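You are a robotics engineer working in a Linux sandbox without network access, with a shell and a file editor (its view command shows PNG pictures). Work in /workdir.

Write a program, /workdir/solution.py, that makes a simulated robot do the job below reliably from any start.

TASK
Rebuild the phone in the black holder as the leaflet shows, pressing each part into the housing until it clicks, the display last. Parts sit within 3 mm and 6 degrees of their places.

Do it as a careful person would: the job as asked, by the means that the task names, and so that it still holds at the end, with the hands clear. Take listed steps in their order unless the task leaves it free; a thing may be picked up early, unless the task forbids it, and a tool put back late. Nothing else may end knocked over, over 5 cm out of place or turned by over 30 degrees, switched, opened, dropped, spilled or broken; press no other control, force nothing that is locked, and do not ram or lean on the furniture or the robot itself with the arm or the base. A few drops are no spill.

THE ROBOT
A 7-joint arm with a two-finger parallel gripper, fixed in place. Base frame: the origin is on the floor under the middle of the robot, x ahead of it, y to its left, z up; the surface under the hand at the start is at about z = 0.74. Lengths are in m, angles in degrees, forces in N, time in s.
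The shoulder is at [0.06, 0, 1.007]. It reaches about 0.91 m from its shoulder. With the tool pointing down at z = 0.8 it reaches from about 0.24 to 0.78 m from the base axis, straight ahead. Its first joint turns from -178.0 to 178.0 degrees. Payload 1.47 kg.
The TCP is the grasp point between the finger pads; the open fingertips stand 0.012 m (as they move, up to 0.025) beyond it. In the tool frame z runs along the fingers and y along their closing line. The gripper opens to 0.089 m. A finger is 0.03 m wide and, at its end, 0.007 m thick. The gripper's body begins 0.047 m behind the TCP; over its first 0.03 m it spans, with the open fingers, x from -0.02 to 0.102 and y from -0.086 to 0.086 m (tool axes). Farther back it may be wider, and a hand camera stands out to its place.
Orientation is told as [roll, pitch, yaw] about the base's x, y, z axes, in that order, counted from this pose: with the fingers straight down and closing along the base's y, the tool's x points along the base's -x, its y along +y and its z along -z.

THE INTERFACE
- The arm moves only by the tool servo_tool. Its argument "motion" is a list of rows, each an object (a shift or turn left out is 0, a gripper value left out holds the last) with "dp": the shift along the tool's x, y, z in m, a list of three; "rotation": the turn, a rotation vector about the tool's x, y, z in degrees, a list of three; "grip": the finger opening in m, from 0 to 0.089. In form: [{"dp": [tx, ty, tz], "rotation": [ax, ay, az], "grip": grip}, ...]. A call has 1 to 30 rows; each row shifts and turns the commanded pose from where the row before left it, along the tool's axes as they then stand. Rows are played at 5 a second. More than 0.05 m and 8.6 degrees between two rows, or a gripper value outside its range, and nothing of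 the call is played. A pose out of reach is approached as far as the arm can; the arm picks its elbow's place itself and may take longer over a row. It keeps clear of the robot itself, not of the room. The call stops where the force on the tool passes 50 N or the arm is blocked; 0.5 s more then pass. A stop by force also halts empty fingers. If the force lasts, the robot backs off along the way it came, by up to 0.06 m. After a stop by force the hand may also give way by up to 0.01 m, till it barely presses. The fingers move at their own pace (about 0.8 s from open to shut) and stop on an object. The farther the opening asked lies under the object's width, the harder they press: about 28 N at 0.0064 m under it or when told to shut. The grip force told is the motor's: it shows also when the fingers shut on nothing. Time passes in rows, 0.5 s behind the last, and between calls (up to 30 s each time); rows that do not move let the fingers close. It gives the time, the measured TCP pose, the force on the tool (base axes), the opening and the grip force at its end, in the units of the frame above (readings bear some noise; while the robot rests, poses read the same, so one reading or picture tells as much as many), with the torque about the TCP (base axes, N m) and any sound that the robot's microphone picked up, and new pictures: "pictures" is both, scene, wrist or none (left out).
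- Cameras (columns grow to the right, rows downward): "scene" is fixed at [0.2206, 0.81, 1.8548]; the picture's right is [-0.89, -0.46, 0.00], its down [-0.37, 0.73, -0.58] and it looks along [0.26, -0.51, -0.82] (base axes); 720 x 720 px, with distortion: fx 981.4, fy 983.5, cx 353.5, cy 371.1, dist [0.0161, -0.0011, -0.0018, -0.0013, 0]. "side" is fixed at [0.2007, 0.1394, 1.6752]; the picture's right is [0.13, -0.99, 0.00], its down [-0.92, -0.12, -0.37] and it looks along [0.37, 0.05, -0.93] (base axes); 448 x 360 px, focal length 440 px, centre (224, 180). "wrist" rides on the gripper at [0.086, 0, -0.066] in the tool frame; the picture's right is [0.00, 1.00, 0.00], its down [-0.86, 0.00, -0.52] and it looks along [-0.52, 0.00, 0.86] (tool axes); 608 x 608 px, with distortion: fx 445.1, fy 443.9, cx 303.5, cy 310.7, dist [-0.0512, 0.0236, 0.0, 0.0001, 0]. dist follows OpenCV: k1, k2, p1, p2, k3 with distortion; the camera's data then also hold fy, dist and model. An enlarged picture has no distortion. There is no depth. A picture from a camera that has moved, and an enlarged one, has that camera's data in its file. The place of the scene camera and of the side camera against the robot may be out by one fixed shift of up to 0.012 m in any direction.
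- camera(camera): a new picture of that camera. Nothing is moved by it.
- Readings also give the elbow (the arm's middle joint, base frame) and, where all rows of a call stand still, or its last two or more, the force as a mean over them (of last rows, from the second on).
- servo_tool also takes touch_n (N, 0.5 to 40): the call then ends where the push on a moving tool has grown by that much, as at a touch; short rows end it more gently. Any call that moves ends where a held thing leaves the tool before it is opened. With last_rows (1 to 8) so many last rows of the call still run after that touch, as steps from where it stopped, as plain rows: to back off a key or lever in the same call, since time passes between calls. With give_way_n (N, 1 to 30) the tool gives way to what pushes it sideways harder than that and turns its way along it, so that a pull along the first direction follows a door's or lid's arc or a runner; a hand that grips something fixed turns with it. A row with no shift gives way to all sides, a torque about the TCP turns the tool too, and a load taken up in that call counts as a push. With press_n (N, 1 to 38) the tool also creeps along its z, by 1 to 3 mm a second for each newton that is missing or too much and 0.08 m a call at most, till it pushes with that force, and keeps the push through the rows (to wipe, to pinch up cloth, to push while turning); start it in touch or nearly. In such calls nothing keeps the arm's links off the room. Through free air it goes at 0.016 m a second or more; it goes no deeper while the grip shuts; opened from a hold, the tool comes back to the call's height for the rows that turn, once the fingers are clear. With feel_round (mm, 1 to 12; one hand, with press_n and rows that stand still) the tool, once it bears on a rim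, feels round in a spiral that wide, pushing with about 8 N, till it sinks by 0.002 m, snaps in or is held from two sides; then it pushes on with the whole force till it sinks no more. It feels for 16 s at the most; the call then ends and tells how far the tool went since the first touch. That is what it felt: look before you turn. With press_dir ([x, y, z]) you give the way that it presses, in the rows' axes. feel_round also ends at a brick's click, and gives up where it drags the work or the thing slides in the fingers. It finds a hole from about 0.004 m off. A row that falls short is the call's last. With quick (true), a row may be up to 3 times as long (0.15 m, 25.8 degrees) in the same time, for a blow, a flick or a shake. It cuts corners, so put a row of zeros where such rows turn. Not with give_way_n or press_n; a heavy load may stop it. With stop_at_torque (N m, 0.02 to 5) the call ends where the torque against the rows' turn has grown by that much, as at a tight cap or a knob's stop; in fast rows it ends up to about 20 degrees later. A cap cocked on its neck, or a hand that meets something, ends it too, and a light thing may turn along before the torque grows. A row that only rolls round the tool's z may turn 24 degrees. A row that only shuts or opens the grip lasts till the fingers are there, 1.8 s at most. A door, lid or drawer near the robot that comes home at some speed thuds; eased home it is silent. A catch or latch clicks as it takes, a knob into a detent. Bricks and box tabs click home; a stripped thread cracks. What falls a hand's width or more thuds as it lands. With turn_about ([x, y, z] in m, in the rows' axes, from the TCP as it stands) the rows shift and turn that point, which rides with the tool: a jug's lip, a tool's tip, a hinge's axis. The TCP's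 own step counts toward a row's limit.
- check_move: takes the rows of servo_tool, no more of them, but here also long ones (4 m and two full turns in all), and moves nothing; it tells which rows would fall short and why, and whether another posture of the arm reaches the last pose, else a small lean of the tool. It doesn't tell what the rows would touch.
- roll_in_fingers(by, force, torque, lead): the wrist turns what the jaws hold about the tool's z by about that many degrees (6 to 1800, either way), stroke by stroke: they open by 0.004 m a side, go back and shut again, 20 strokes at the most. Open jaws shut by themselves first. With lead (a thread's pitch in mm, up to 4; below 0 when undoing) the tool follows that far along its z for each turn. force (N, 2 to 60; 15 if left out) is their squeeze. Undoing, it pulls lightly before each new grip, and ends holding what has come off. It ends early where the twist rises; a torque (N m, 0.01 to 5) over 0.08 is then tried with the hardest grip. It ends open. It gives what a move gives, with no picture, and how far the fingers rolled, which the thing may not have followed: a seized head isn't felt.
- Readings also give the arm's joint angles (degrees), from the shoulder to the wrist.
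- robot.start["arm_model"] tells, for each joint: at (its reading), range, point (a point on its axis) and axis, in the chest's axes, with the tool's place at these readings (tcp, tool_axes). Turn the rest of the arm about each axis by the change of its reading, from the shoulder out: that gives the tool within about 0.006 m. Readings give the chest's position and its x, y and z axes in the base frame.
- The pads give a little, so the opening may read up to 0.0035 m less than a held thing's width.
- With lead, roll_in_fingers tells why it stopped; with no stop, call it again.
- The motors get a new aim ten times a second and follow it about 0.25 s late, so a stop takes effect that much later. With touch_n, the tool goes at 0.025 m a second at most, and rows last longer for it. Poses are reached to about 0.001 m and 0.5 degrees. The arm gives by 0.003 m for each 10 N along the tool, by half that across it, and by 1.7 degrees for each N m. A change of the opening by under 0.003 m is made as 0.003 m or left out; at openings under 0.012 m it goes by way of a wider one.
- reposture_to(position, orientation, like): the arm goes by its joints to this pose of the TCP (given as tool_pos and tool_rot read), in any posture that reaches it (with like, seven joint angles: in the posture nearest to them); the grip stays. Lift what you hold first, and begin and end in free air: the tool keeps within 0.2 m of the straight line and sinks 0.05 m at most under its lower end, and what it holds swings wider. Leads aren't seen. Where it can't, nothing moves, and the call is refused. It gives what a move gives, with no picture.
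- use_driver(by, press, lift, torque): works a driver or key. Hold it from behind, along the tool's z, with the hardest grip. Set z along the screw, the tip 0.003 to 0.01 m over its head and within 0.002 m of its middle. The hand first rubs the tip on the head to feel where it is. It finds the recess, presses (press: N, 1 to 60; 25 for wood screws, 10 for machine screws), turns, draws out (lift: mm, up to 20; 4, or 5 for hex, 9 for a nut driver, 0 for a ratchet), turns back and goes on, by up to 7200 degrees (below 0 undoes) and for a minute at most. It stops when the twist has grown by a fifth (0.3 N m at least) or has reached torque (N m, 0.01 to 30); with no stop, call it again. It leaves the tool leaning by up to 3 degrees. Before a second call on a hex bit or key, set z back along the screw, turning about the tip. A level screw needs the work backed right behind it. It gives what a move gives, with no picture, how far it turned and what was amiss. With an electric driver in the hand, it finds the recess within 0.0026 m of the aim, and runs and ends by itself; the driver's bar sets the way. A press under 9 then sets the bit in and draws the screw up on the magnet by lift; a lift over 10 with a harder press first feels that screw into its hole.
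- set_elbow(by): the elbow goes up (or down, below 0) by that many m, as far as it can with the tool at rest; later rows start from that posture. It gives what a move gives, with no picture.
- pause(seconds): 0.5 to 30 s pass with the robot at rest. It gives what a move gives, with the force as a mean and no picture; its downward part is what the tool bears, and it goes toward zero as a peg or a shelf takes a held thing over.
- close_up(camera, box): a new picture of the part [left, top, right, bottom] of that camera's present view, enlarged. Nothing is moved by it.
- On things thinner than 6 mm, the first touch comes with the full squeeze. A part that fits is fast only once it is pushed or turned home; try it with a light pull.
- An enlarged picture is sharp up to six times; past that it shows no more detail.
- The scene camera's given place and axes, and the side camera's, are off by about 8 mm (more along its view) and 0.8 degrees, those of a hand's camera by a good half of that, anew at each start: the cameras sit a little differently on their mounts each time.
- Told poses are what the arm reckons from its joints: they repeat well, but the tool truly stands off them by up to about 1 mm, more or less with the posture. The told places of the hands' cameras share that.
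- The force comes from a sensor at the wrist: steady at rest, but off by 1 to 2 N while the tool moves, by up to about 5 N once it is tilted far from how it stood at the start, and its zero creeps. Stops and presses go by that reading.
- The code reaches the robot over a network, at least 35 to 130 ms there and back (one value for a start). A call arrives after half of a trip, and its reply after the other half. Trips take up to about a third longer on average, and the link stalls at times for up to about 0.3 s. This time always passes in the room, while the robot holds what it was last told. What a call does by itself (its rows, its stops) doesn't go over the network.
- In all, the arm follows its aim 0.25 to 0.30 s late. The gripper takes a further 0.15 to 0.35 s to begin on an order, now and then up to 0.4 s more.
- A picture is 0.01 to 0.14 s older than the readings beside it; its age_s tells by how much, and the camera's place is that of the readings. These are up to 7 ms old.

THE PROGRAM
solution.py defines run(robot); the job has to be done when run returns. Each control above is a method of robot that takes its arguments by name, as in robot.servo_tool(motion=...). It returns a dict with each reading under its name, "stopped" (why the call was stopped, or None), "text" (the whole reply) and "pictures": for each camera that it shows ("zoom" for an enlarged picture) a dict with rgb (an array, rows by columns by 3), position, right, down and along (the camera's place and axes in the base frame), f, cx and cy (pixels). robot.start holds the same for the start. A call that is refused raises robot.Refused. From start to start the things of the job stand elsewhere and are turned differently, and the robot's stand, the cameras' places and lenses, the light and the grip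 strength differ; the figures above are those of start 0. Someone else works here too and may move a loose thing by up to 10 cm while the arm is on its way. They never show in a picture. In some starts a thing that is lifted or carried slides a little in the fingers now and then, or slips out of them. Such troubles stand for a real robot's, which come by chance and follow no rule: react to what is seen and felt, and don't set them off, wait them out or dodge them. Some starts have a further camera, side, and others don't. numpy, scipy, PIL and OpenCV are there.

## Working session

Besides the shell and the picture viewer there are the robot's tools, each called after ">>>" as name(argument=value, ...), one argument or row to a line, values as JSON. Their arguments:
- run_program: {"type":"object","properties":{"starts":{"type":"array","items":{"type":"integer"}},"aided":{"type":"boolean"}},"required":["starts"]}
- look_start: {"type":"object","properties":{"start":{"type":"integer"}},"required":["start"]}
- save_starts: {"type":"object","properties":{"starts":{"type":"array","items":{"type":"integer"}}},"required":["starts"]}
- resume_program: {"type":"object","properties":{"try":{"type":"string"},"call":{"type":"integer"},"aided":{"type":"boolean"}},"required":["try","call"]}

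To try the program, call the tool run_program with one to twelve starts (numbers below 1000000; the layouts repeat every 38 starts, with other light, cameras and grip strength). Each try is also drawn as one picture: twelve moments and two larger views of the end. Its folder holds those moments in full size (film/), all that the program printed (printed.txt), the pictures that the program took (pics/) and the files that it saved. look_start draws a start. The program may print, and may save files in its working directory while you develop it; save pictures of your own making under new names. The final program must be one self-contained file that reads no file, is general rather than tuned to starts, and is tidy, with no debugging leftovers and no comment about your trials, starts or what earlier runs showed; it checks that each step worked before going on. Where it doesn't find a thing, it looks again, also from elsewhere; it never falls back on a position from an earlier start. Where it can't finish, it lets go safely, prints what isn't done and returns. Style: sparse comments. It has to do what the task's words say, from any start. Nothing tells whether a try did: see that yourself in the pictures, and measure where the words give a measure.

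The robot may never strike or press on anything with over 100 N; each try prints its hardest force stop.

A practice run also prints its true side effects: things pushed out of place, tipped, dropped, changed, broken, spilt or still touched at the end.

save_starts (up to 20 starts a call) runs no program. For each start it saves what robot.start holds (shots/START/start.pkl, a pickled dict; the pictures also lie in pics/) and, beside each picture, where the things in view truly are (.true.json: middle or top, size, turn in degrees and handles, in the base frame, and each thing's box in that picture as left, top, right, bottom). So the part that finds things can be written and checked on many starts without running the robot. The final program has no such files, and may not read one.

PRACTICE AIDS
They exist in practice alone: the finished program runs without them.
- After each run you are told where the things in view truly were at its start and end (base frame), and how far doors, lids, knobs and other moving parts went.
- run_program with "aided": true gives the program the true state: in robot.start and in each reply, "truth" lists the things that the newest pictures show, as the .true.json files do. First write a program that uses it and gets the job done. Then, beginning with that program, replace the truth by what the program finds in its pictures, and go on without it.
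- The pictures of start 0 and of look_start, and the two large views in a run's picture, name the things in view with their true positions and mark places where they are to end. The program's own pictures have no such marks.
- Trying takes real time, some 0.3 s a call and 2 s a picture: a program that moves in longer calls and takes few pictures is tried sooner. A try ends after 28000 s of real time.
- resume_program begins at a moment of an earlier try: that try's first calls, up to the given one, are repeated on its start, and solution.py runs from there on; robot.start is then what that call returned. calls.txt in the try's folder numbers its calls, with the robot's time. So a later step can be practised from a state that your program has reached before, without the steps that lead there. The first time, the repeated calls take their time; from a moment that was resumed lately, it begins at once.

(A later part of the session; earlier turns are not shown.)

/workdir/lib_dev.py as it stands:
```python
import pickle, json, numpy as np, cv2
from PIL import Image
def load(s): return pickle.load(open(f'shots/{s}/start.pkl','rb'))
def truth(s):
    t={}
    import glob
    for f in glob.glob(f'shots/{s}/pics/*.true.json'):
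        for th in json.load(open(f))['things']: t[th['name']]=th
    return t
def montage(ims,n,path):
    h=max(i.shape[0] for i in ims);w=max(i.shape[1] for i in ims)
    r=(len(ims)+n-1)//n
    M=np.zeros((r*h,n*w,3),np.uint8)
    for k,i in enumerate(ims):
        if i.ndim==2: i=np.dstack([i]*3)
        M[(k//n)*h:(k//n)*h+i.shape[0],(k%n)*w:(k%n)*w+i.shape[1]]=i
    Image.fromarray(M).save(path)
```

View /workdir/m.png

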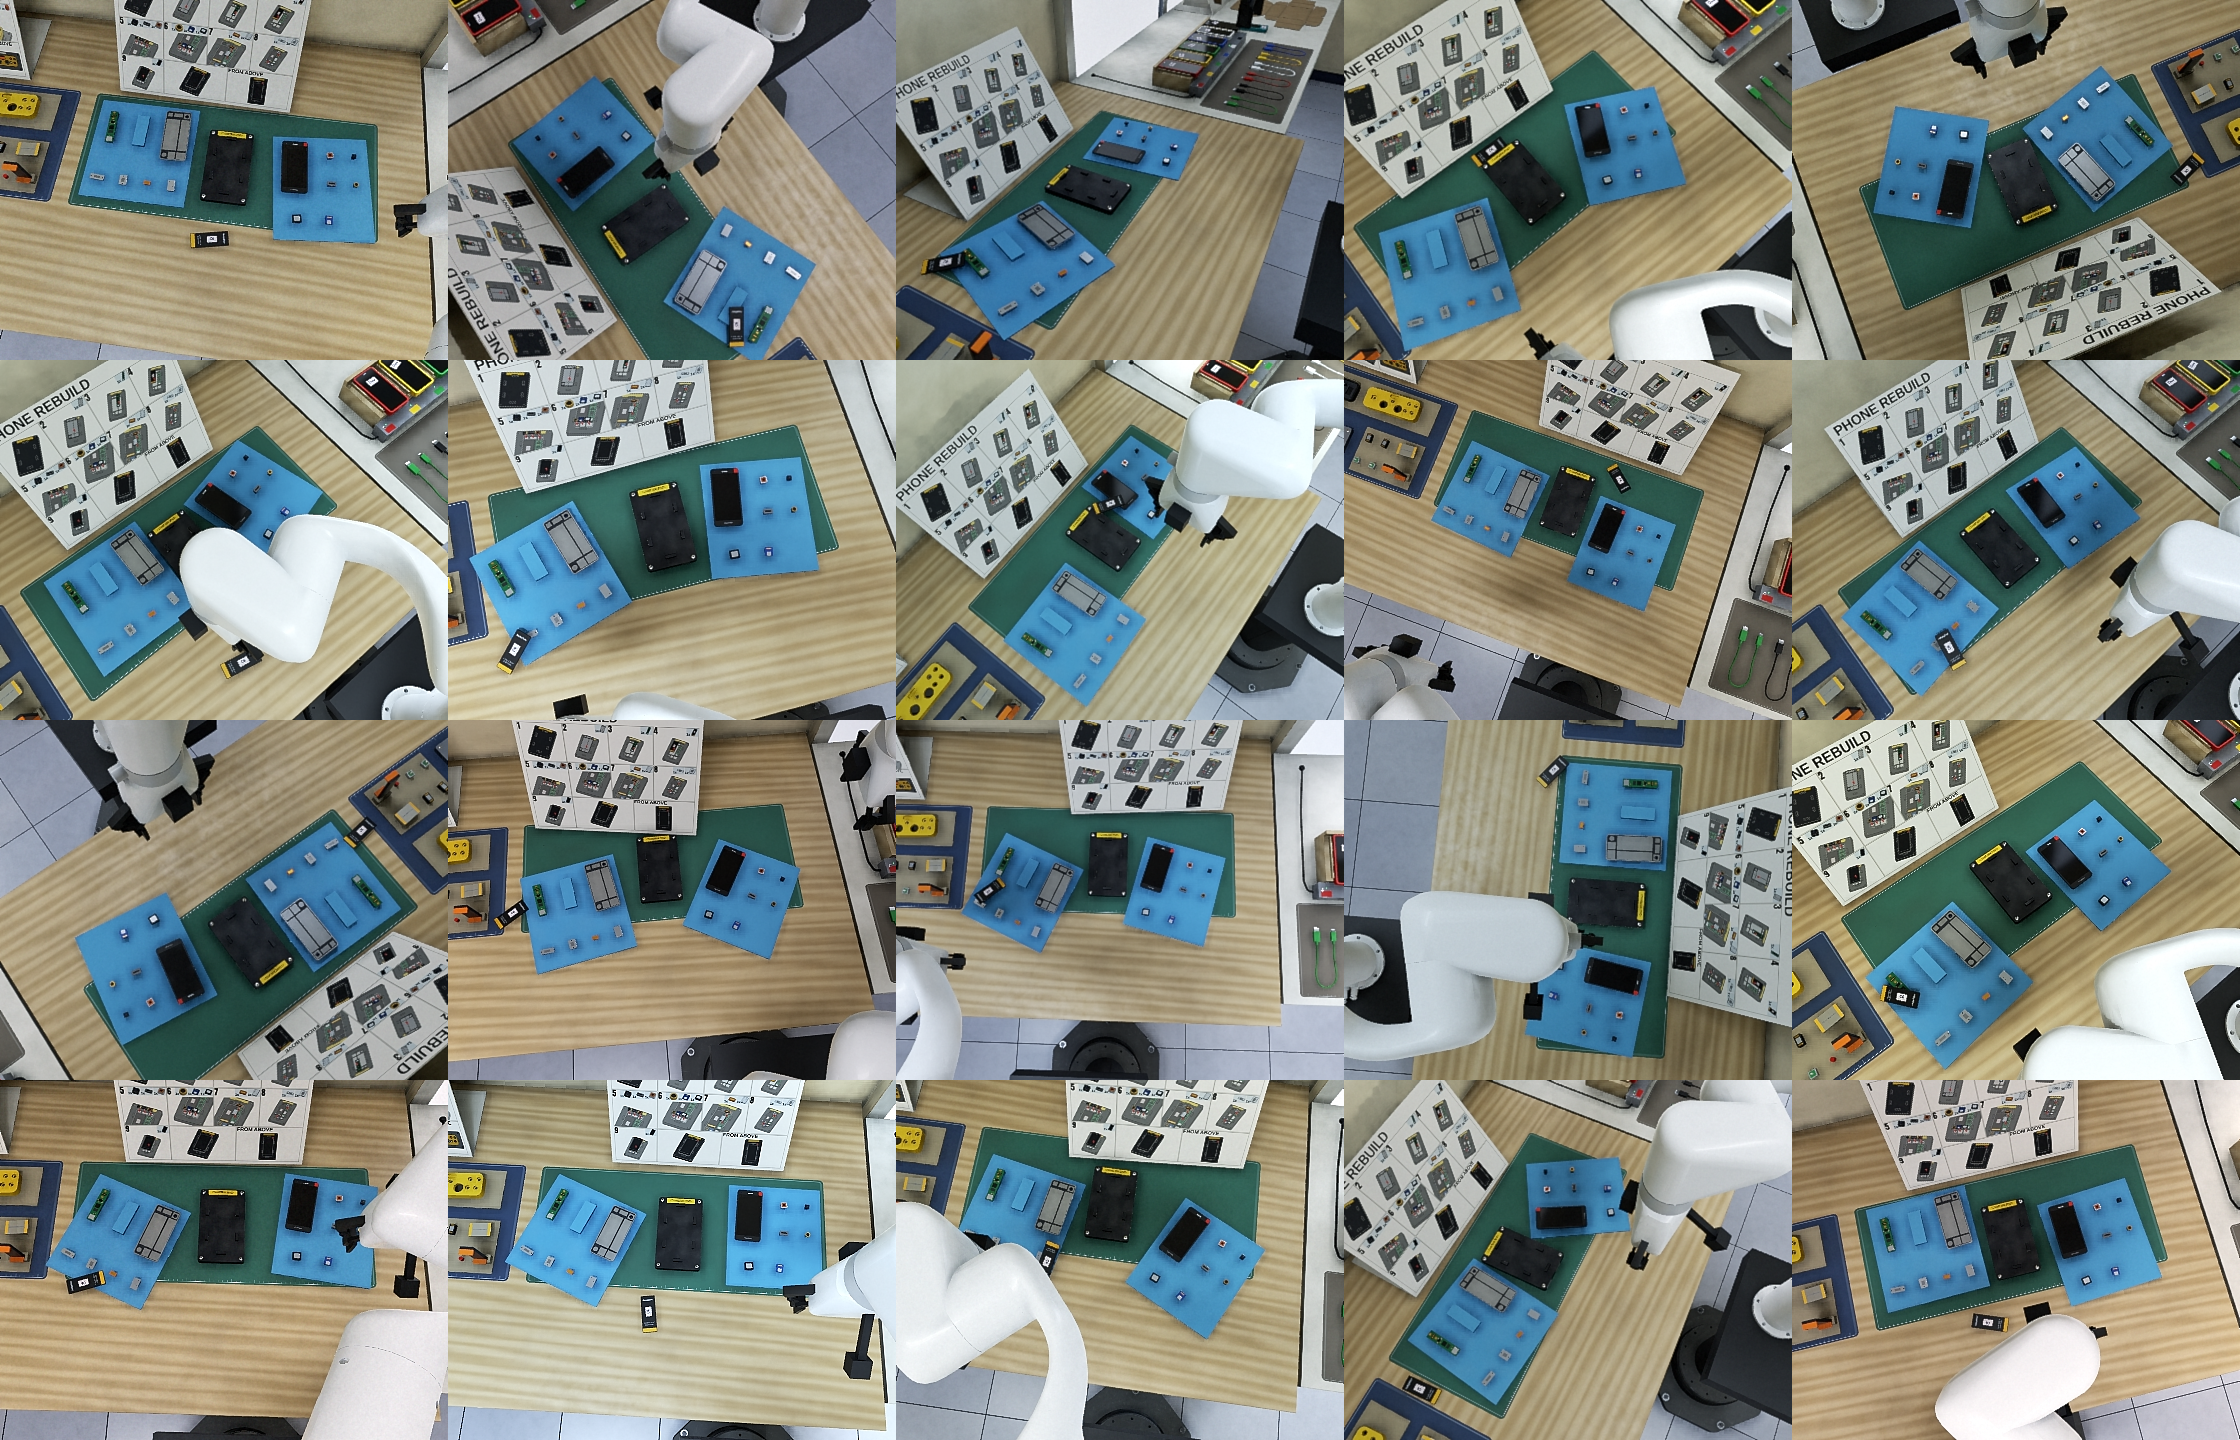

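View /workdir/m2.png

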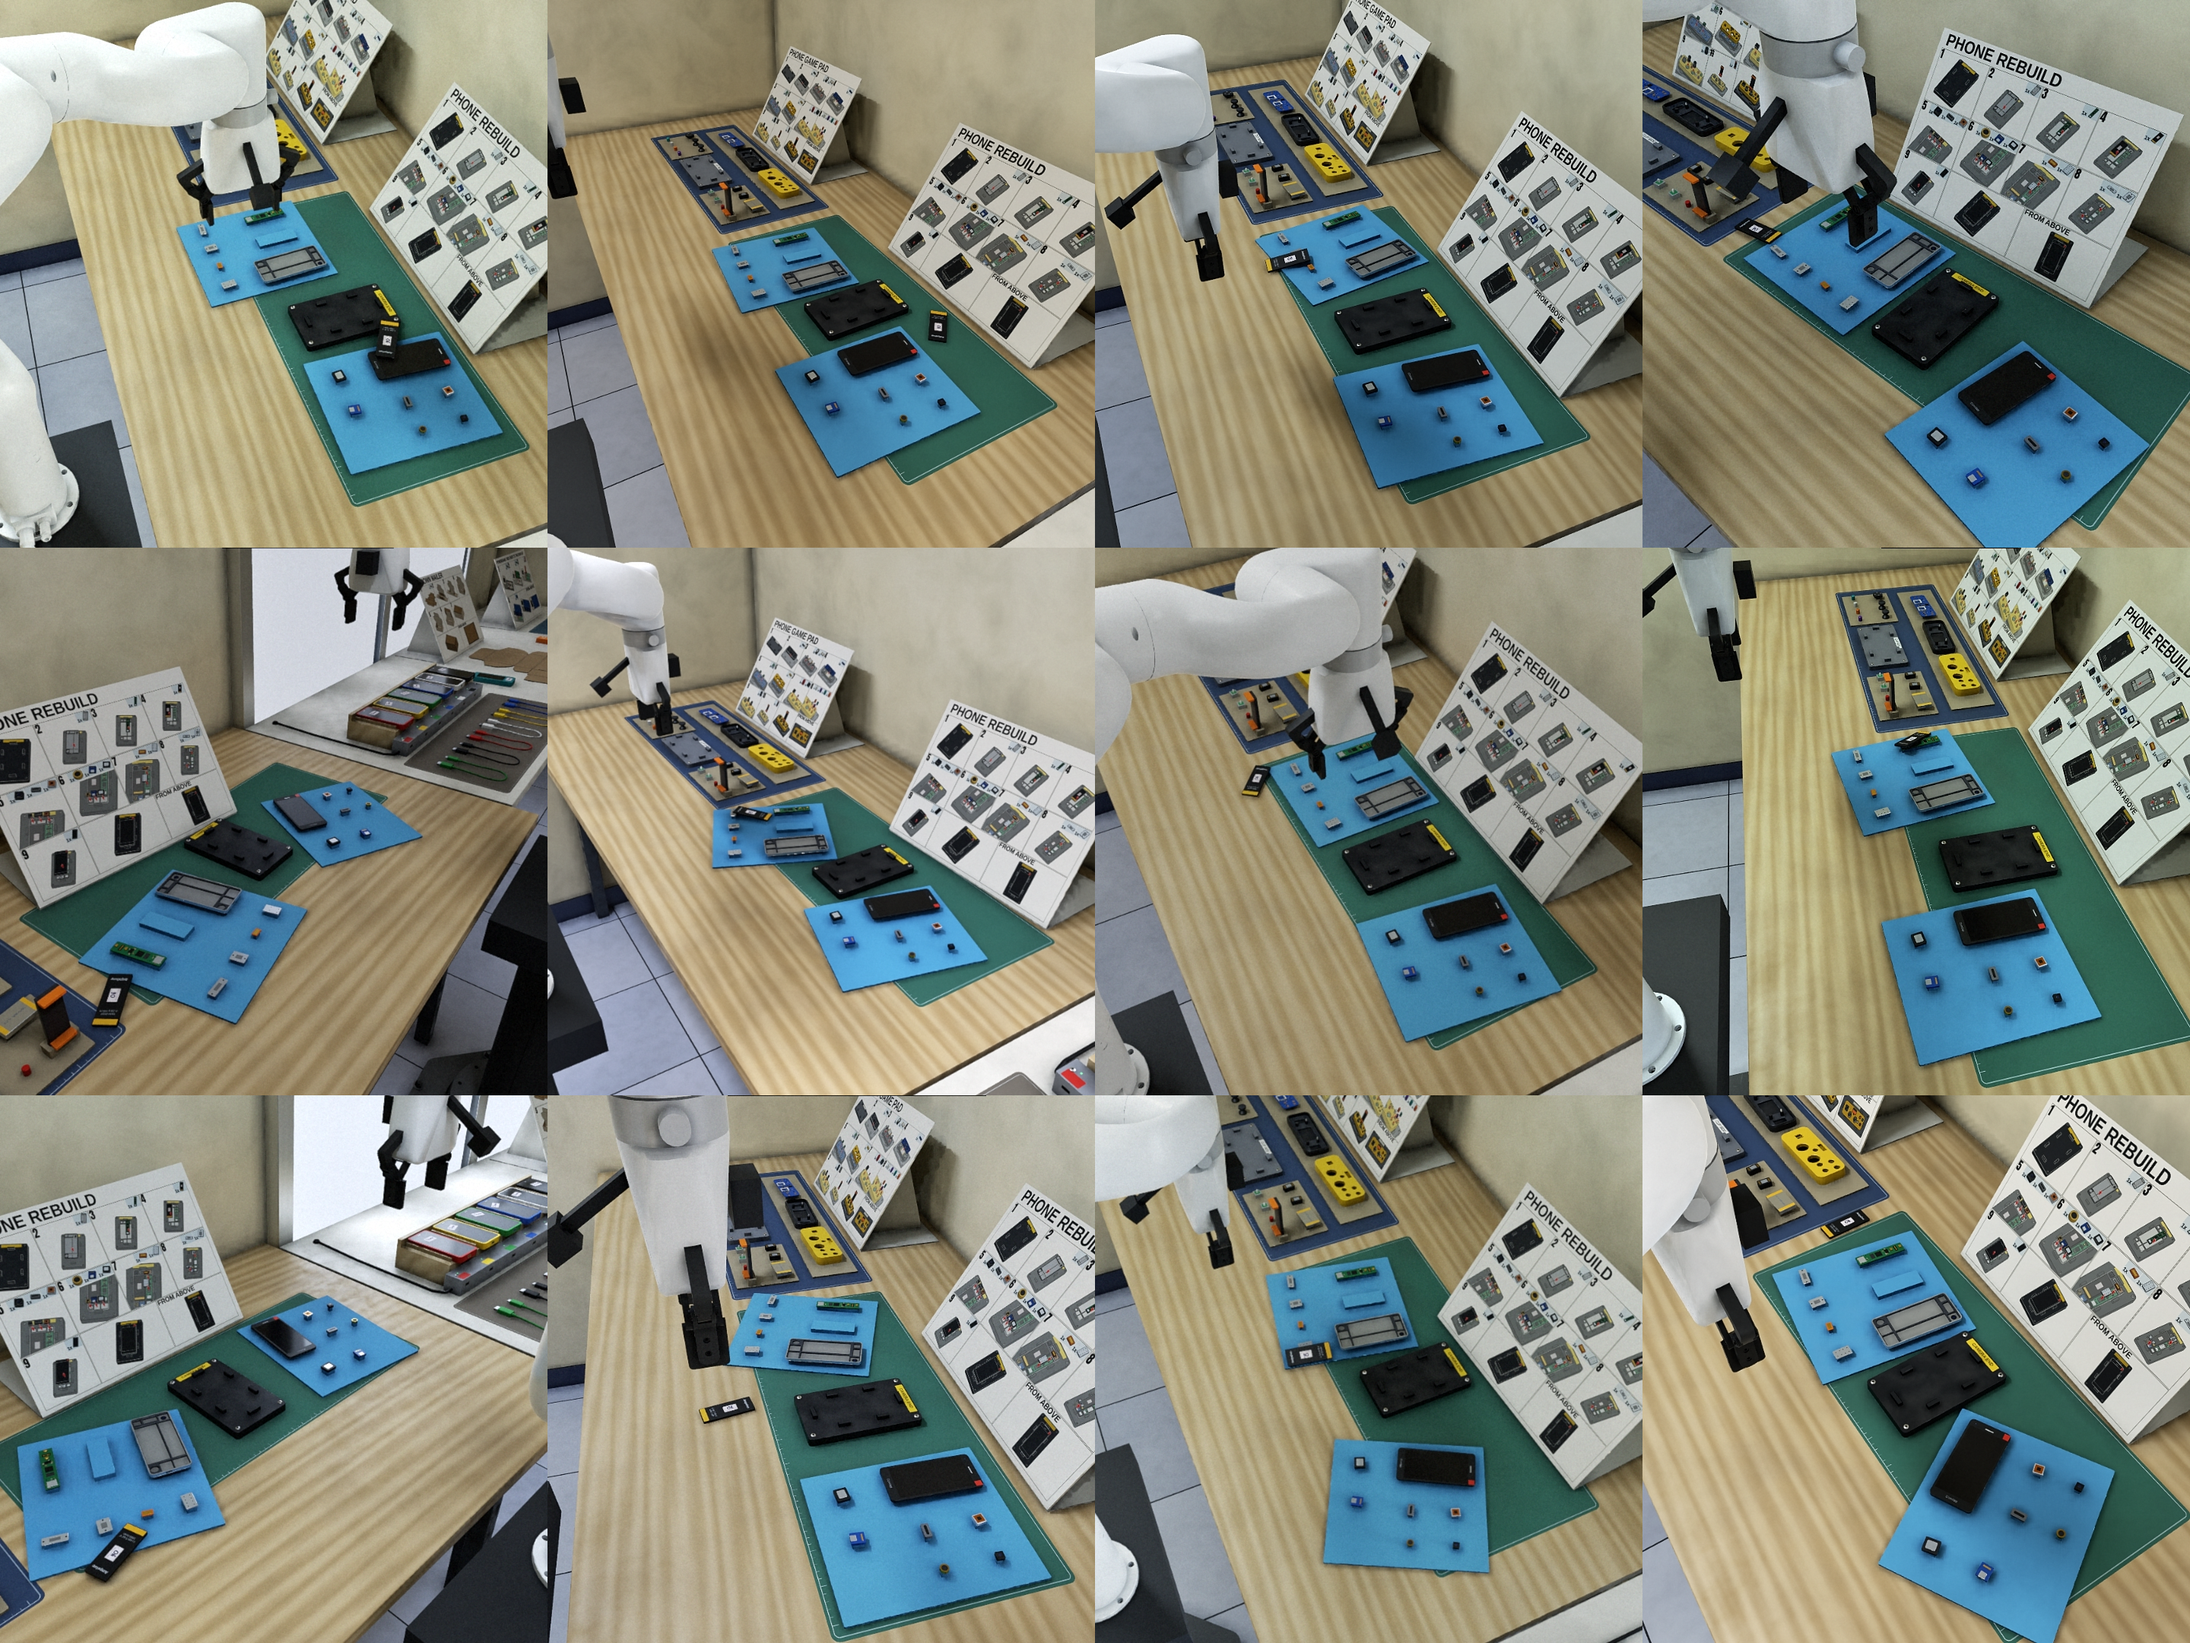

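>>> save_starts(
  starts=[20,21,22,23,24,25,26,27,28,29,30,31,32,33,34,35,36,37,38,39],
)

```text
shots/20: start.pkl, pics/000_scene.true.json, pics/000_wrist.true.json, pics/000_side.true.json
shots/21: start.pkl, pics/000_scene.true.json, pics/000_wrist.true.json, pics/000_side.true.json
shots/22: start.pkl, pics/000_scene.true.json, pics/000_wrist.true.json, pics/000_side.true.json
shots/23: start.pkl, pics/000_scene.true.json, pics/000_wrist.true.json, pics/000_side.true.json
shots/24: start.pkl, pics/000_scene.true.json, pics/000_wrist.true.json, pics/000_side.true.json
shots/25: start.pkl, pics/000_scene.true.json, pics/000_wrist.true.json, pics/000_side.true.json
shots/26: start.pkl, pics/000_scene.true.json, pics/000_wrist.true.json, pics/000_side.true.json
shots/27: start.pkl, pics/000_scene.true.json, pics/000_wrist.true.json, pics/000_side.true.json
shots/28: start.pkl, pics/000_scene.true.json, pics/000_wrist.true.json, pics/000_side.true.json
shots/29: start.pkl, pics/000_scene.true.json, pics/000_wrist.true.json, pics/000_side.true.json
shots/30: start.pkl, pics/000_scene.true.json, pics/000_wrist.true.json, pics/000_side.true.json
shots/31: start.pkl, pics/000_scene.true.json, pics/000_wrist.true.json, pics/000_side.true.json
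shots/32: start.pkl, pics/000_scene.true.json, pics/000_wrist.true.json, pics/000_side.true.json
shots/33: start.pkl, pics/000_scene.true.json, pics/000_wrist.true.json, pics/000_side.true.json
shots/34: start.pkl, pics/000_scene.true.json, pics/000_wrist.true.json, pics/000_side.true.json
shots/35: start.pkl, pics/000_scene.true.json, pics/000_wrist.true.json, pics/000_side.true.json
shots/36: start.pkl, pics/000_scene.true.json, pics/000_wrist.true.json, pics/000_side.true.json
shots/37: start.pkl, pics/000_scene.true.json, pics/000_wrist.true.json, pics/000_side.true.json
shots/38: start.pkl, pics/000_scene.true.json, pics/000_wrist.true.json, pics/000_side.true.json
shots/39: start.pkl, pics/000_scene.true.json, pics/000_wrist.true.json, pics/000_side.true.json
```

```bash
cd /workdir; cat > solution.py <<'E'
from PIL import Image
def run(robot):
    print(robot.start.keys())
    print(robot.start.get('truth'))
    cs=[(415,110),(485,135),(560,165),(645,195),(380,190),(455,215),(535,240),(610,275),(365,245),(435,290),(545,335)]
    for k,(x,y) in enumerate(cs):
        r=robot.close_up(camera='scene',box=[x-55,y-55,x+55,y+55])
        Image.fromarray(r['pictures']['zoom']['rgb']).save(f'leaf{k}.png')
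    print(r['text']); print({a:(b if a!='rgb' else b.shape) for a,b in r['pictures']['zoom'].items()})
    print(r.keys())
E
```

```text
(no output)
```

>>> run_program(
  starts=[10],
  aided=true,
)

```text
start 10: the program ran to its end; ended at 3 s after 11 calls; force stops 0; side effects: none; picture: runs/003_start10/film.png
truly, at the start (base frame, m): phone housing middle [0.713, 0.057, 0.755], turned -90.0 degrees; main board middle [0.723, 0.211, 0.754], turned -90.0 degrees; flat battery middle [0.609, 0.293, 0.744], turned 7.0 degrees; main camera middle [0.637, -0.302, 0.754], turned -93.0 degrees; earpiece middle [0.568, -0.291, 0.754], turned -103.0 degrees; selfie camera middle [0.628, -0.356, 0.754], turned -104.0 degrees; loudspeaker middle [0.497, -0.198, 0.754], turned -94.0 degrees; charging module middle [0.486, -0.267, 0.754], turned -105.0 degrees; vibration motor middle [0.559, -0.345, 0.754], turned -99.0 degrees; shield can middle [0.587, 0.05, 0.753], turned -88.0 degrees; display link middle [0.589, 0.105, 0.753], turned -97.0 degrees; link cover middle [0.591, 0.16, 0.752], turned -89.0 degrees; motor bracket middle [0.593, 0.22, 0.752], turned -96.0 degrees; display panel middle [0.621, -0.216, 0.752], turned -101.0 degrees; small parts board middle [0.566, -0.27, 0.746], turned -99.0 degrees; large parts board middle [0.67, 0.133, 0.746], turned -92.0 degrees
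truly, at the end (base frame, m): phone housing middle [0.713, 0.057, 0.755], turned -90.0 degrees; main board middle [0.723, 0.211, 0.754], turned -90.0 degrees; flat battery middle [0.609, 0.293, 0.744], turned 7.0 degrees; main camera middle [0.637, -0.302, 0.754], turned -93.0 degrees; earpiece middle [0.568, -0.291, 0.754], turned -103.0 degrees; selfie camera middle [0.628, -0.356, 0.754], turned -104.0 degrees; loudspeaker middle [0.497, -0.198, 0.754], turned -94.0 degrees; charging module middle [0.486, -0.267, 0.754], turned -105.0 degrees; vibration motor middle [0.559, -0.345, 0.754], turned -99.0 degrees; shield can middle [0.587, 0.05, 0.753], turned -88.0 degrees; display link middle [0.589, 0.105, 0.753], turned -97.0 degrees; link cover middle [0.591, 0.16, 0.752], turned -89.0 degrees; motor bracket middle [0.593, 0.22, 0.752], turned -96.0 degrees; display panel middle [0.621, -0.216, 0.752], turned -101.0 degrees; small parts board middle [0.566, -0.27, 0.746], turned -99.0 degrees; large parts board middle [0.67, 0.133, 0.746], turned -92.0 degrees
005], 'yaw': -90.0, 'tilt': 0, 'foot_top_z': [0.752, 0.757]}, {'name': 'flat battery', 'centre': [0.609, 0.293, 0.744], 'size': [0.032, 0.082, 0.005], 'yaw': 7.0, 'tilt': 3, 'foot_top_z': [0.74, 0.749]}, {'name': 'main camera', 'centre': [0.637, -0.302, 0.754], 'size': [0.014, 0.014, 0.005], 'yaw': -93.0, 'tilt': 0, 'foot_top_z': [0.752, 0.757]}, {'name': 'earpiece', 'centre': [0.568, -0.291, 0.754], 'size': [0.02, 0.01, 0.005], 'yaw': -103.0, 'tilt': 0, 'foot_top_z': [0.752, 0.757]}, {'name': 'selfie camera', 'centre': [0.628, -0.356, 0.754], 'size': [0.01, 0.01, 0.005], 'yaw': -104.0, 'tilt': 0, 'foot_top_z': [0.752, 0.757]}, {'name': 'loudspeaker', 'centre': [0.497, -0.198, 0.754], 'size': [0.02, 0.018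, 0.005], 'yaw': -94.0, 'tilt': 0, 'foot_top_z': [0.752, 0.757]}, {'name': 'charging module', 'centre': [0.486, -0.267, 0.754], 'size': [0.016, 0.018, 0.004], 'yaw': -105.0, 'tilt': 0, 'foot_top_z': [0.752, 0.756]}, {'name': 'vibration motor', 'centre': [0.559, -0.345, 0.754], 'size': [0.011, 0.011, 0.004], 'yaw': -99.0, 'tilt': 0, 'foot_top_z': [0.752, 0.756]}, {'name': 'shield can', 'centre': [0.587, 0.05, 0.753], 'size': [0.016, 0.026, 0.003], 'yaw': -88.0, 'tilt': 0, 'foot_top_z': [0.752, 0.755]}, {'name': 'display link', 'centre': [0.589, 0.105, 0.753], 'size': [0.015, 0.009, 0.002], 'yaw': -97.0, 'tilt': 0, 'foot_top_z': [0.752, 0.754]}, {'name': 'link cover', 'centre': [0.591, 0.16, 0.752], 'size': [0.017, 0.023, 0.001], 'yaw': -89.0, 'tilt': 0, 'foot_top_z': [0.752, 0.753]}, {'name': 'motor bracket', 'centre': [0.593, 0.22, 0.752], 'size': [0.032, 0.012, 0.001], 'yaw': -96.0, 'tilt': 0, 'foot_top_z': [0.752, 0.753]}, {'name': 'display panel', 'centre': [0.621, -0.216, 0.752], 'size': [0.06, 0.128, 0.005], 'yaw': -101.0, 'tilt': 0, 'foot_top_z': [0.75, 0.754]}, {'name': 'small parts board', 'centre': [0.566, -0.27, 0.746], 'size': [0.22, 0.25, 0.012], 'yaw': -99.0, 'tilt': 0, 'foot_top_z': [0.74, 0.752]}, {'name': 'large parts board', 'centre': [0.67, 0.133, 0.746], 'size': [0.24, 0.25, 0.012], 'yaw': -92.0, 'tilt': 0, 'foot_top_z': [0.74, 0.752]}]
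6.55 times; it has an f, cx and cy of its own
{'position': array([ 0.1156, -0.473 ,  1.4673]), 'right': array([ 0.6716, -0.7409,  0.    ]), 'down': array([-0.5184, -0.4698, -0.7145]), 'along': array([ 0.5294,  0.4798, -0.6996]), 'f': 5678.3, 'cx': -893.8, 'cy': 595.0, 'age_s': 0.058, 'rgb': (720, 720, 3)}
dict_keys(['stopped', 'text', '6.55 times; it has an f, cx and cy of its own', 'truth', 'pictures'])
```

```bash
cd /workdir; ls runs/003_start10 runs/003_start10/*/; python3 -c "
from lib_dev import *
ims=[np.array(Image.open(f'runs/003_start10/leaf{k}.png')) for k in range(11)]
montage(ims[:6],3,'m.png');montage(ims[6:],3,'m2.png')
"; head -c 600 runs/003_start10/printed.txt
```

```text
runs/003_start10:
calls.txt
film
film.png
leaf0.png
leaf1.png
leaf10.png
leaf2.png
leaf3.png
leaf4.png
leaf5.png
leaf6.png
leaf7.png
leaf8.png
leaf9.png
pics
printed.txt
solution.py

runs/003_start10/film/:
00_0s.png
01_0s.png
02_0s.png
03_0s.png
04_0s.png
05_0s.png
06_3s.png
07_3s.png
08_3s.png
09_3s.png
10_3s.png
11_3s.png

runs/003_start10/pics/:
000_scene.json
000_scene.png
000_side.json
000_side.png
000_wrist.json
000_wrist.png
001_zoom.json
001_zoom.png
002_zoom.json
002_zoom.png
003_zoom.json
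003_zoom.png
004_zoom.json
004_zoom.png
005_zoom.json
005_zoom.png
006_zoom.json
006_zoom.png
007_zoom.json
007_zoom.png
008_zoom.json
008_zoom.png
009_zoom.json
009_zoom.png
010_zoom.json
010_zoom.png
011_zoom.json
011_zoom.png
dict_keys(['stopped', 'text', 'time_s', 'tool_pos', 'tool_rot', 'ft_force', 'moment', 'grip_width', 'finger_force', 'joint angles', 'elbow', 'chest position', 'chest axes', 'truth', 'pictures', 'arm_model'])
[{'name': 'phone housing', 'centre': [0.713, 0.057, 0.755], 'size': [0.06, 0.128, 0.005], 'yaw': -90.0, 'tilt': 0, 'foot_top_z': [0.752, 0.757]}, {'name': 'main board', 'centre': [0.723, 0.211, 0.754], 'size': [0.019, 0.082, 0.005], 'yaw': -90.0, 'tilt': 0, 'foot_top_z': [0.752, 0.757]}, {'name': 'flat battery', 'centre': [0.609, 0.293, 0.744], 'size': [0.032, 0.082, 0.005], 'yaw': 7.0, 't
```

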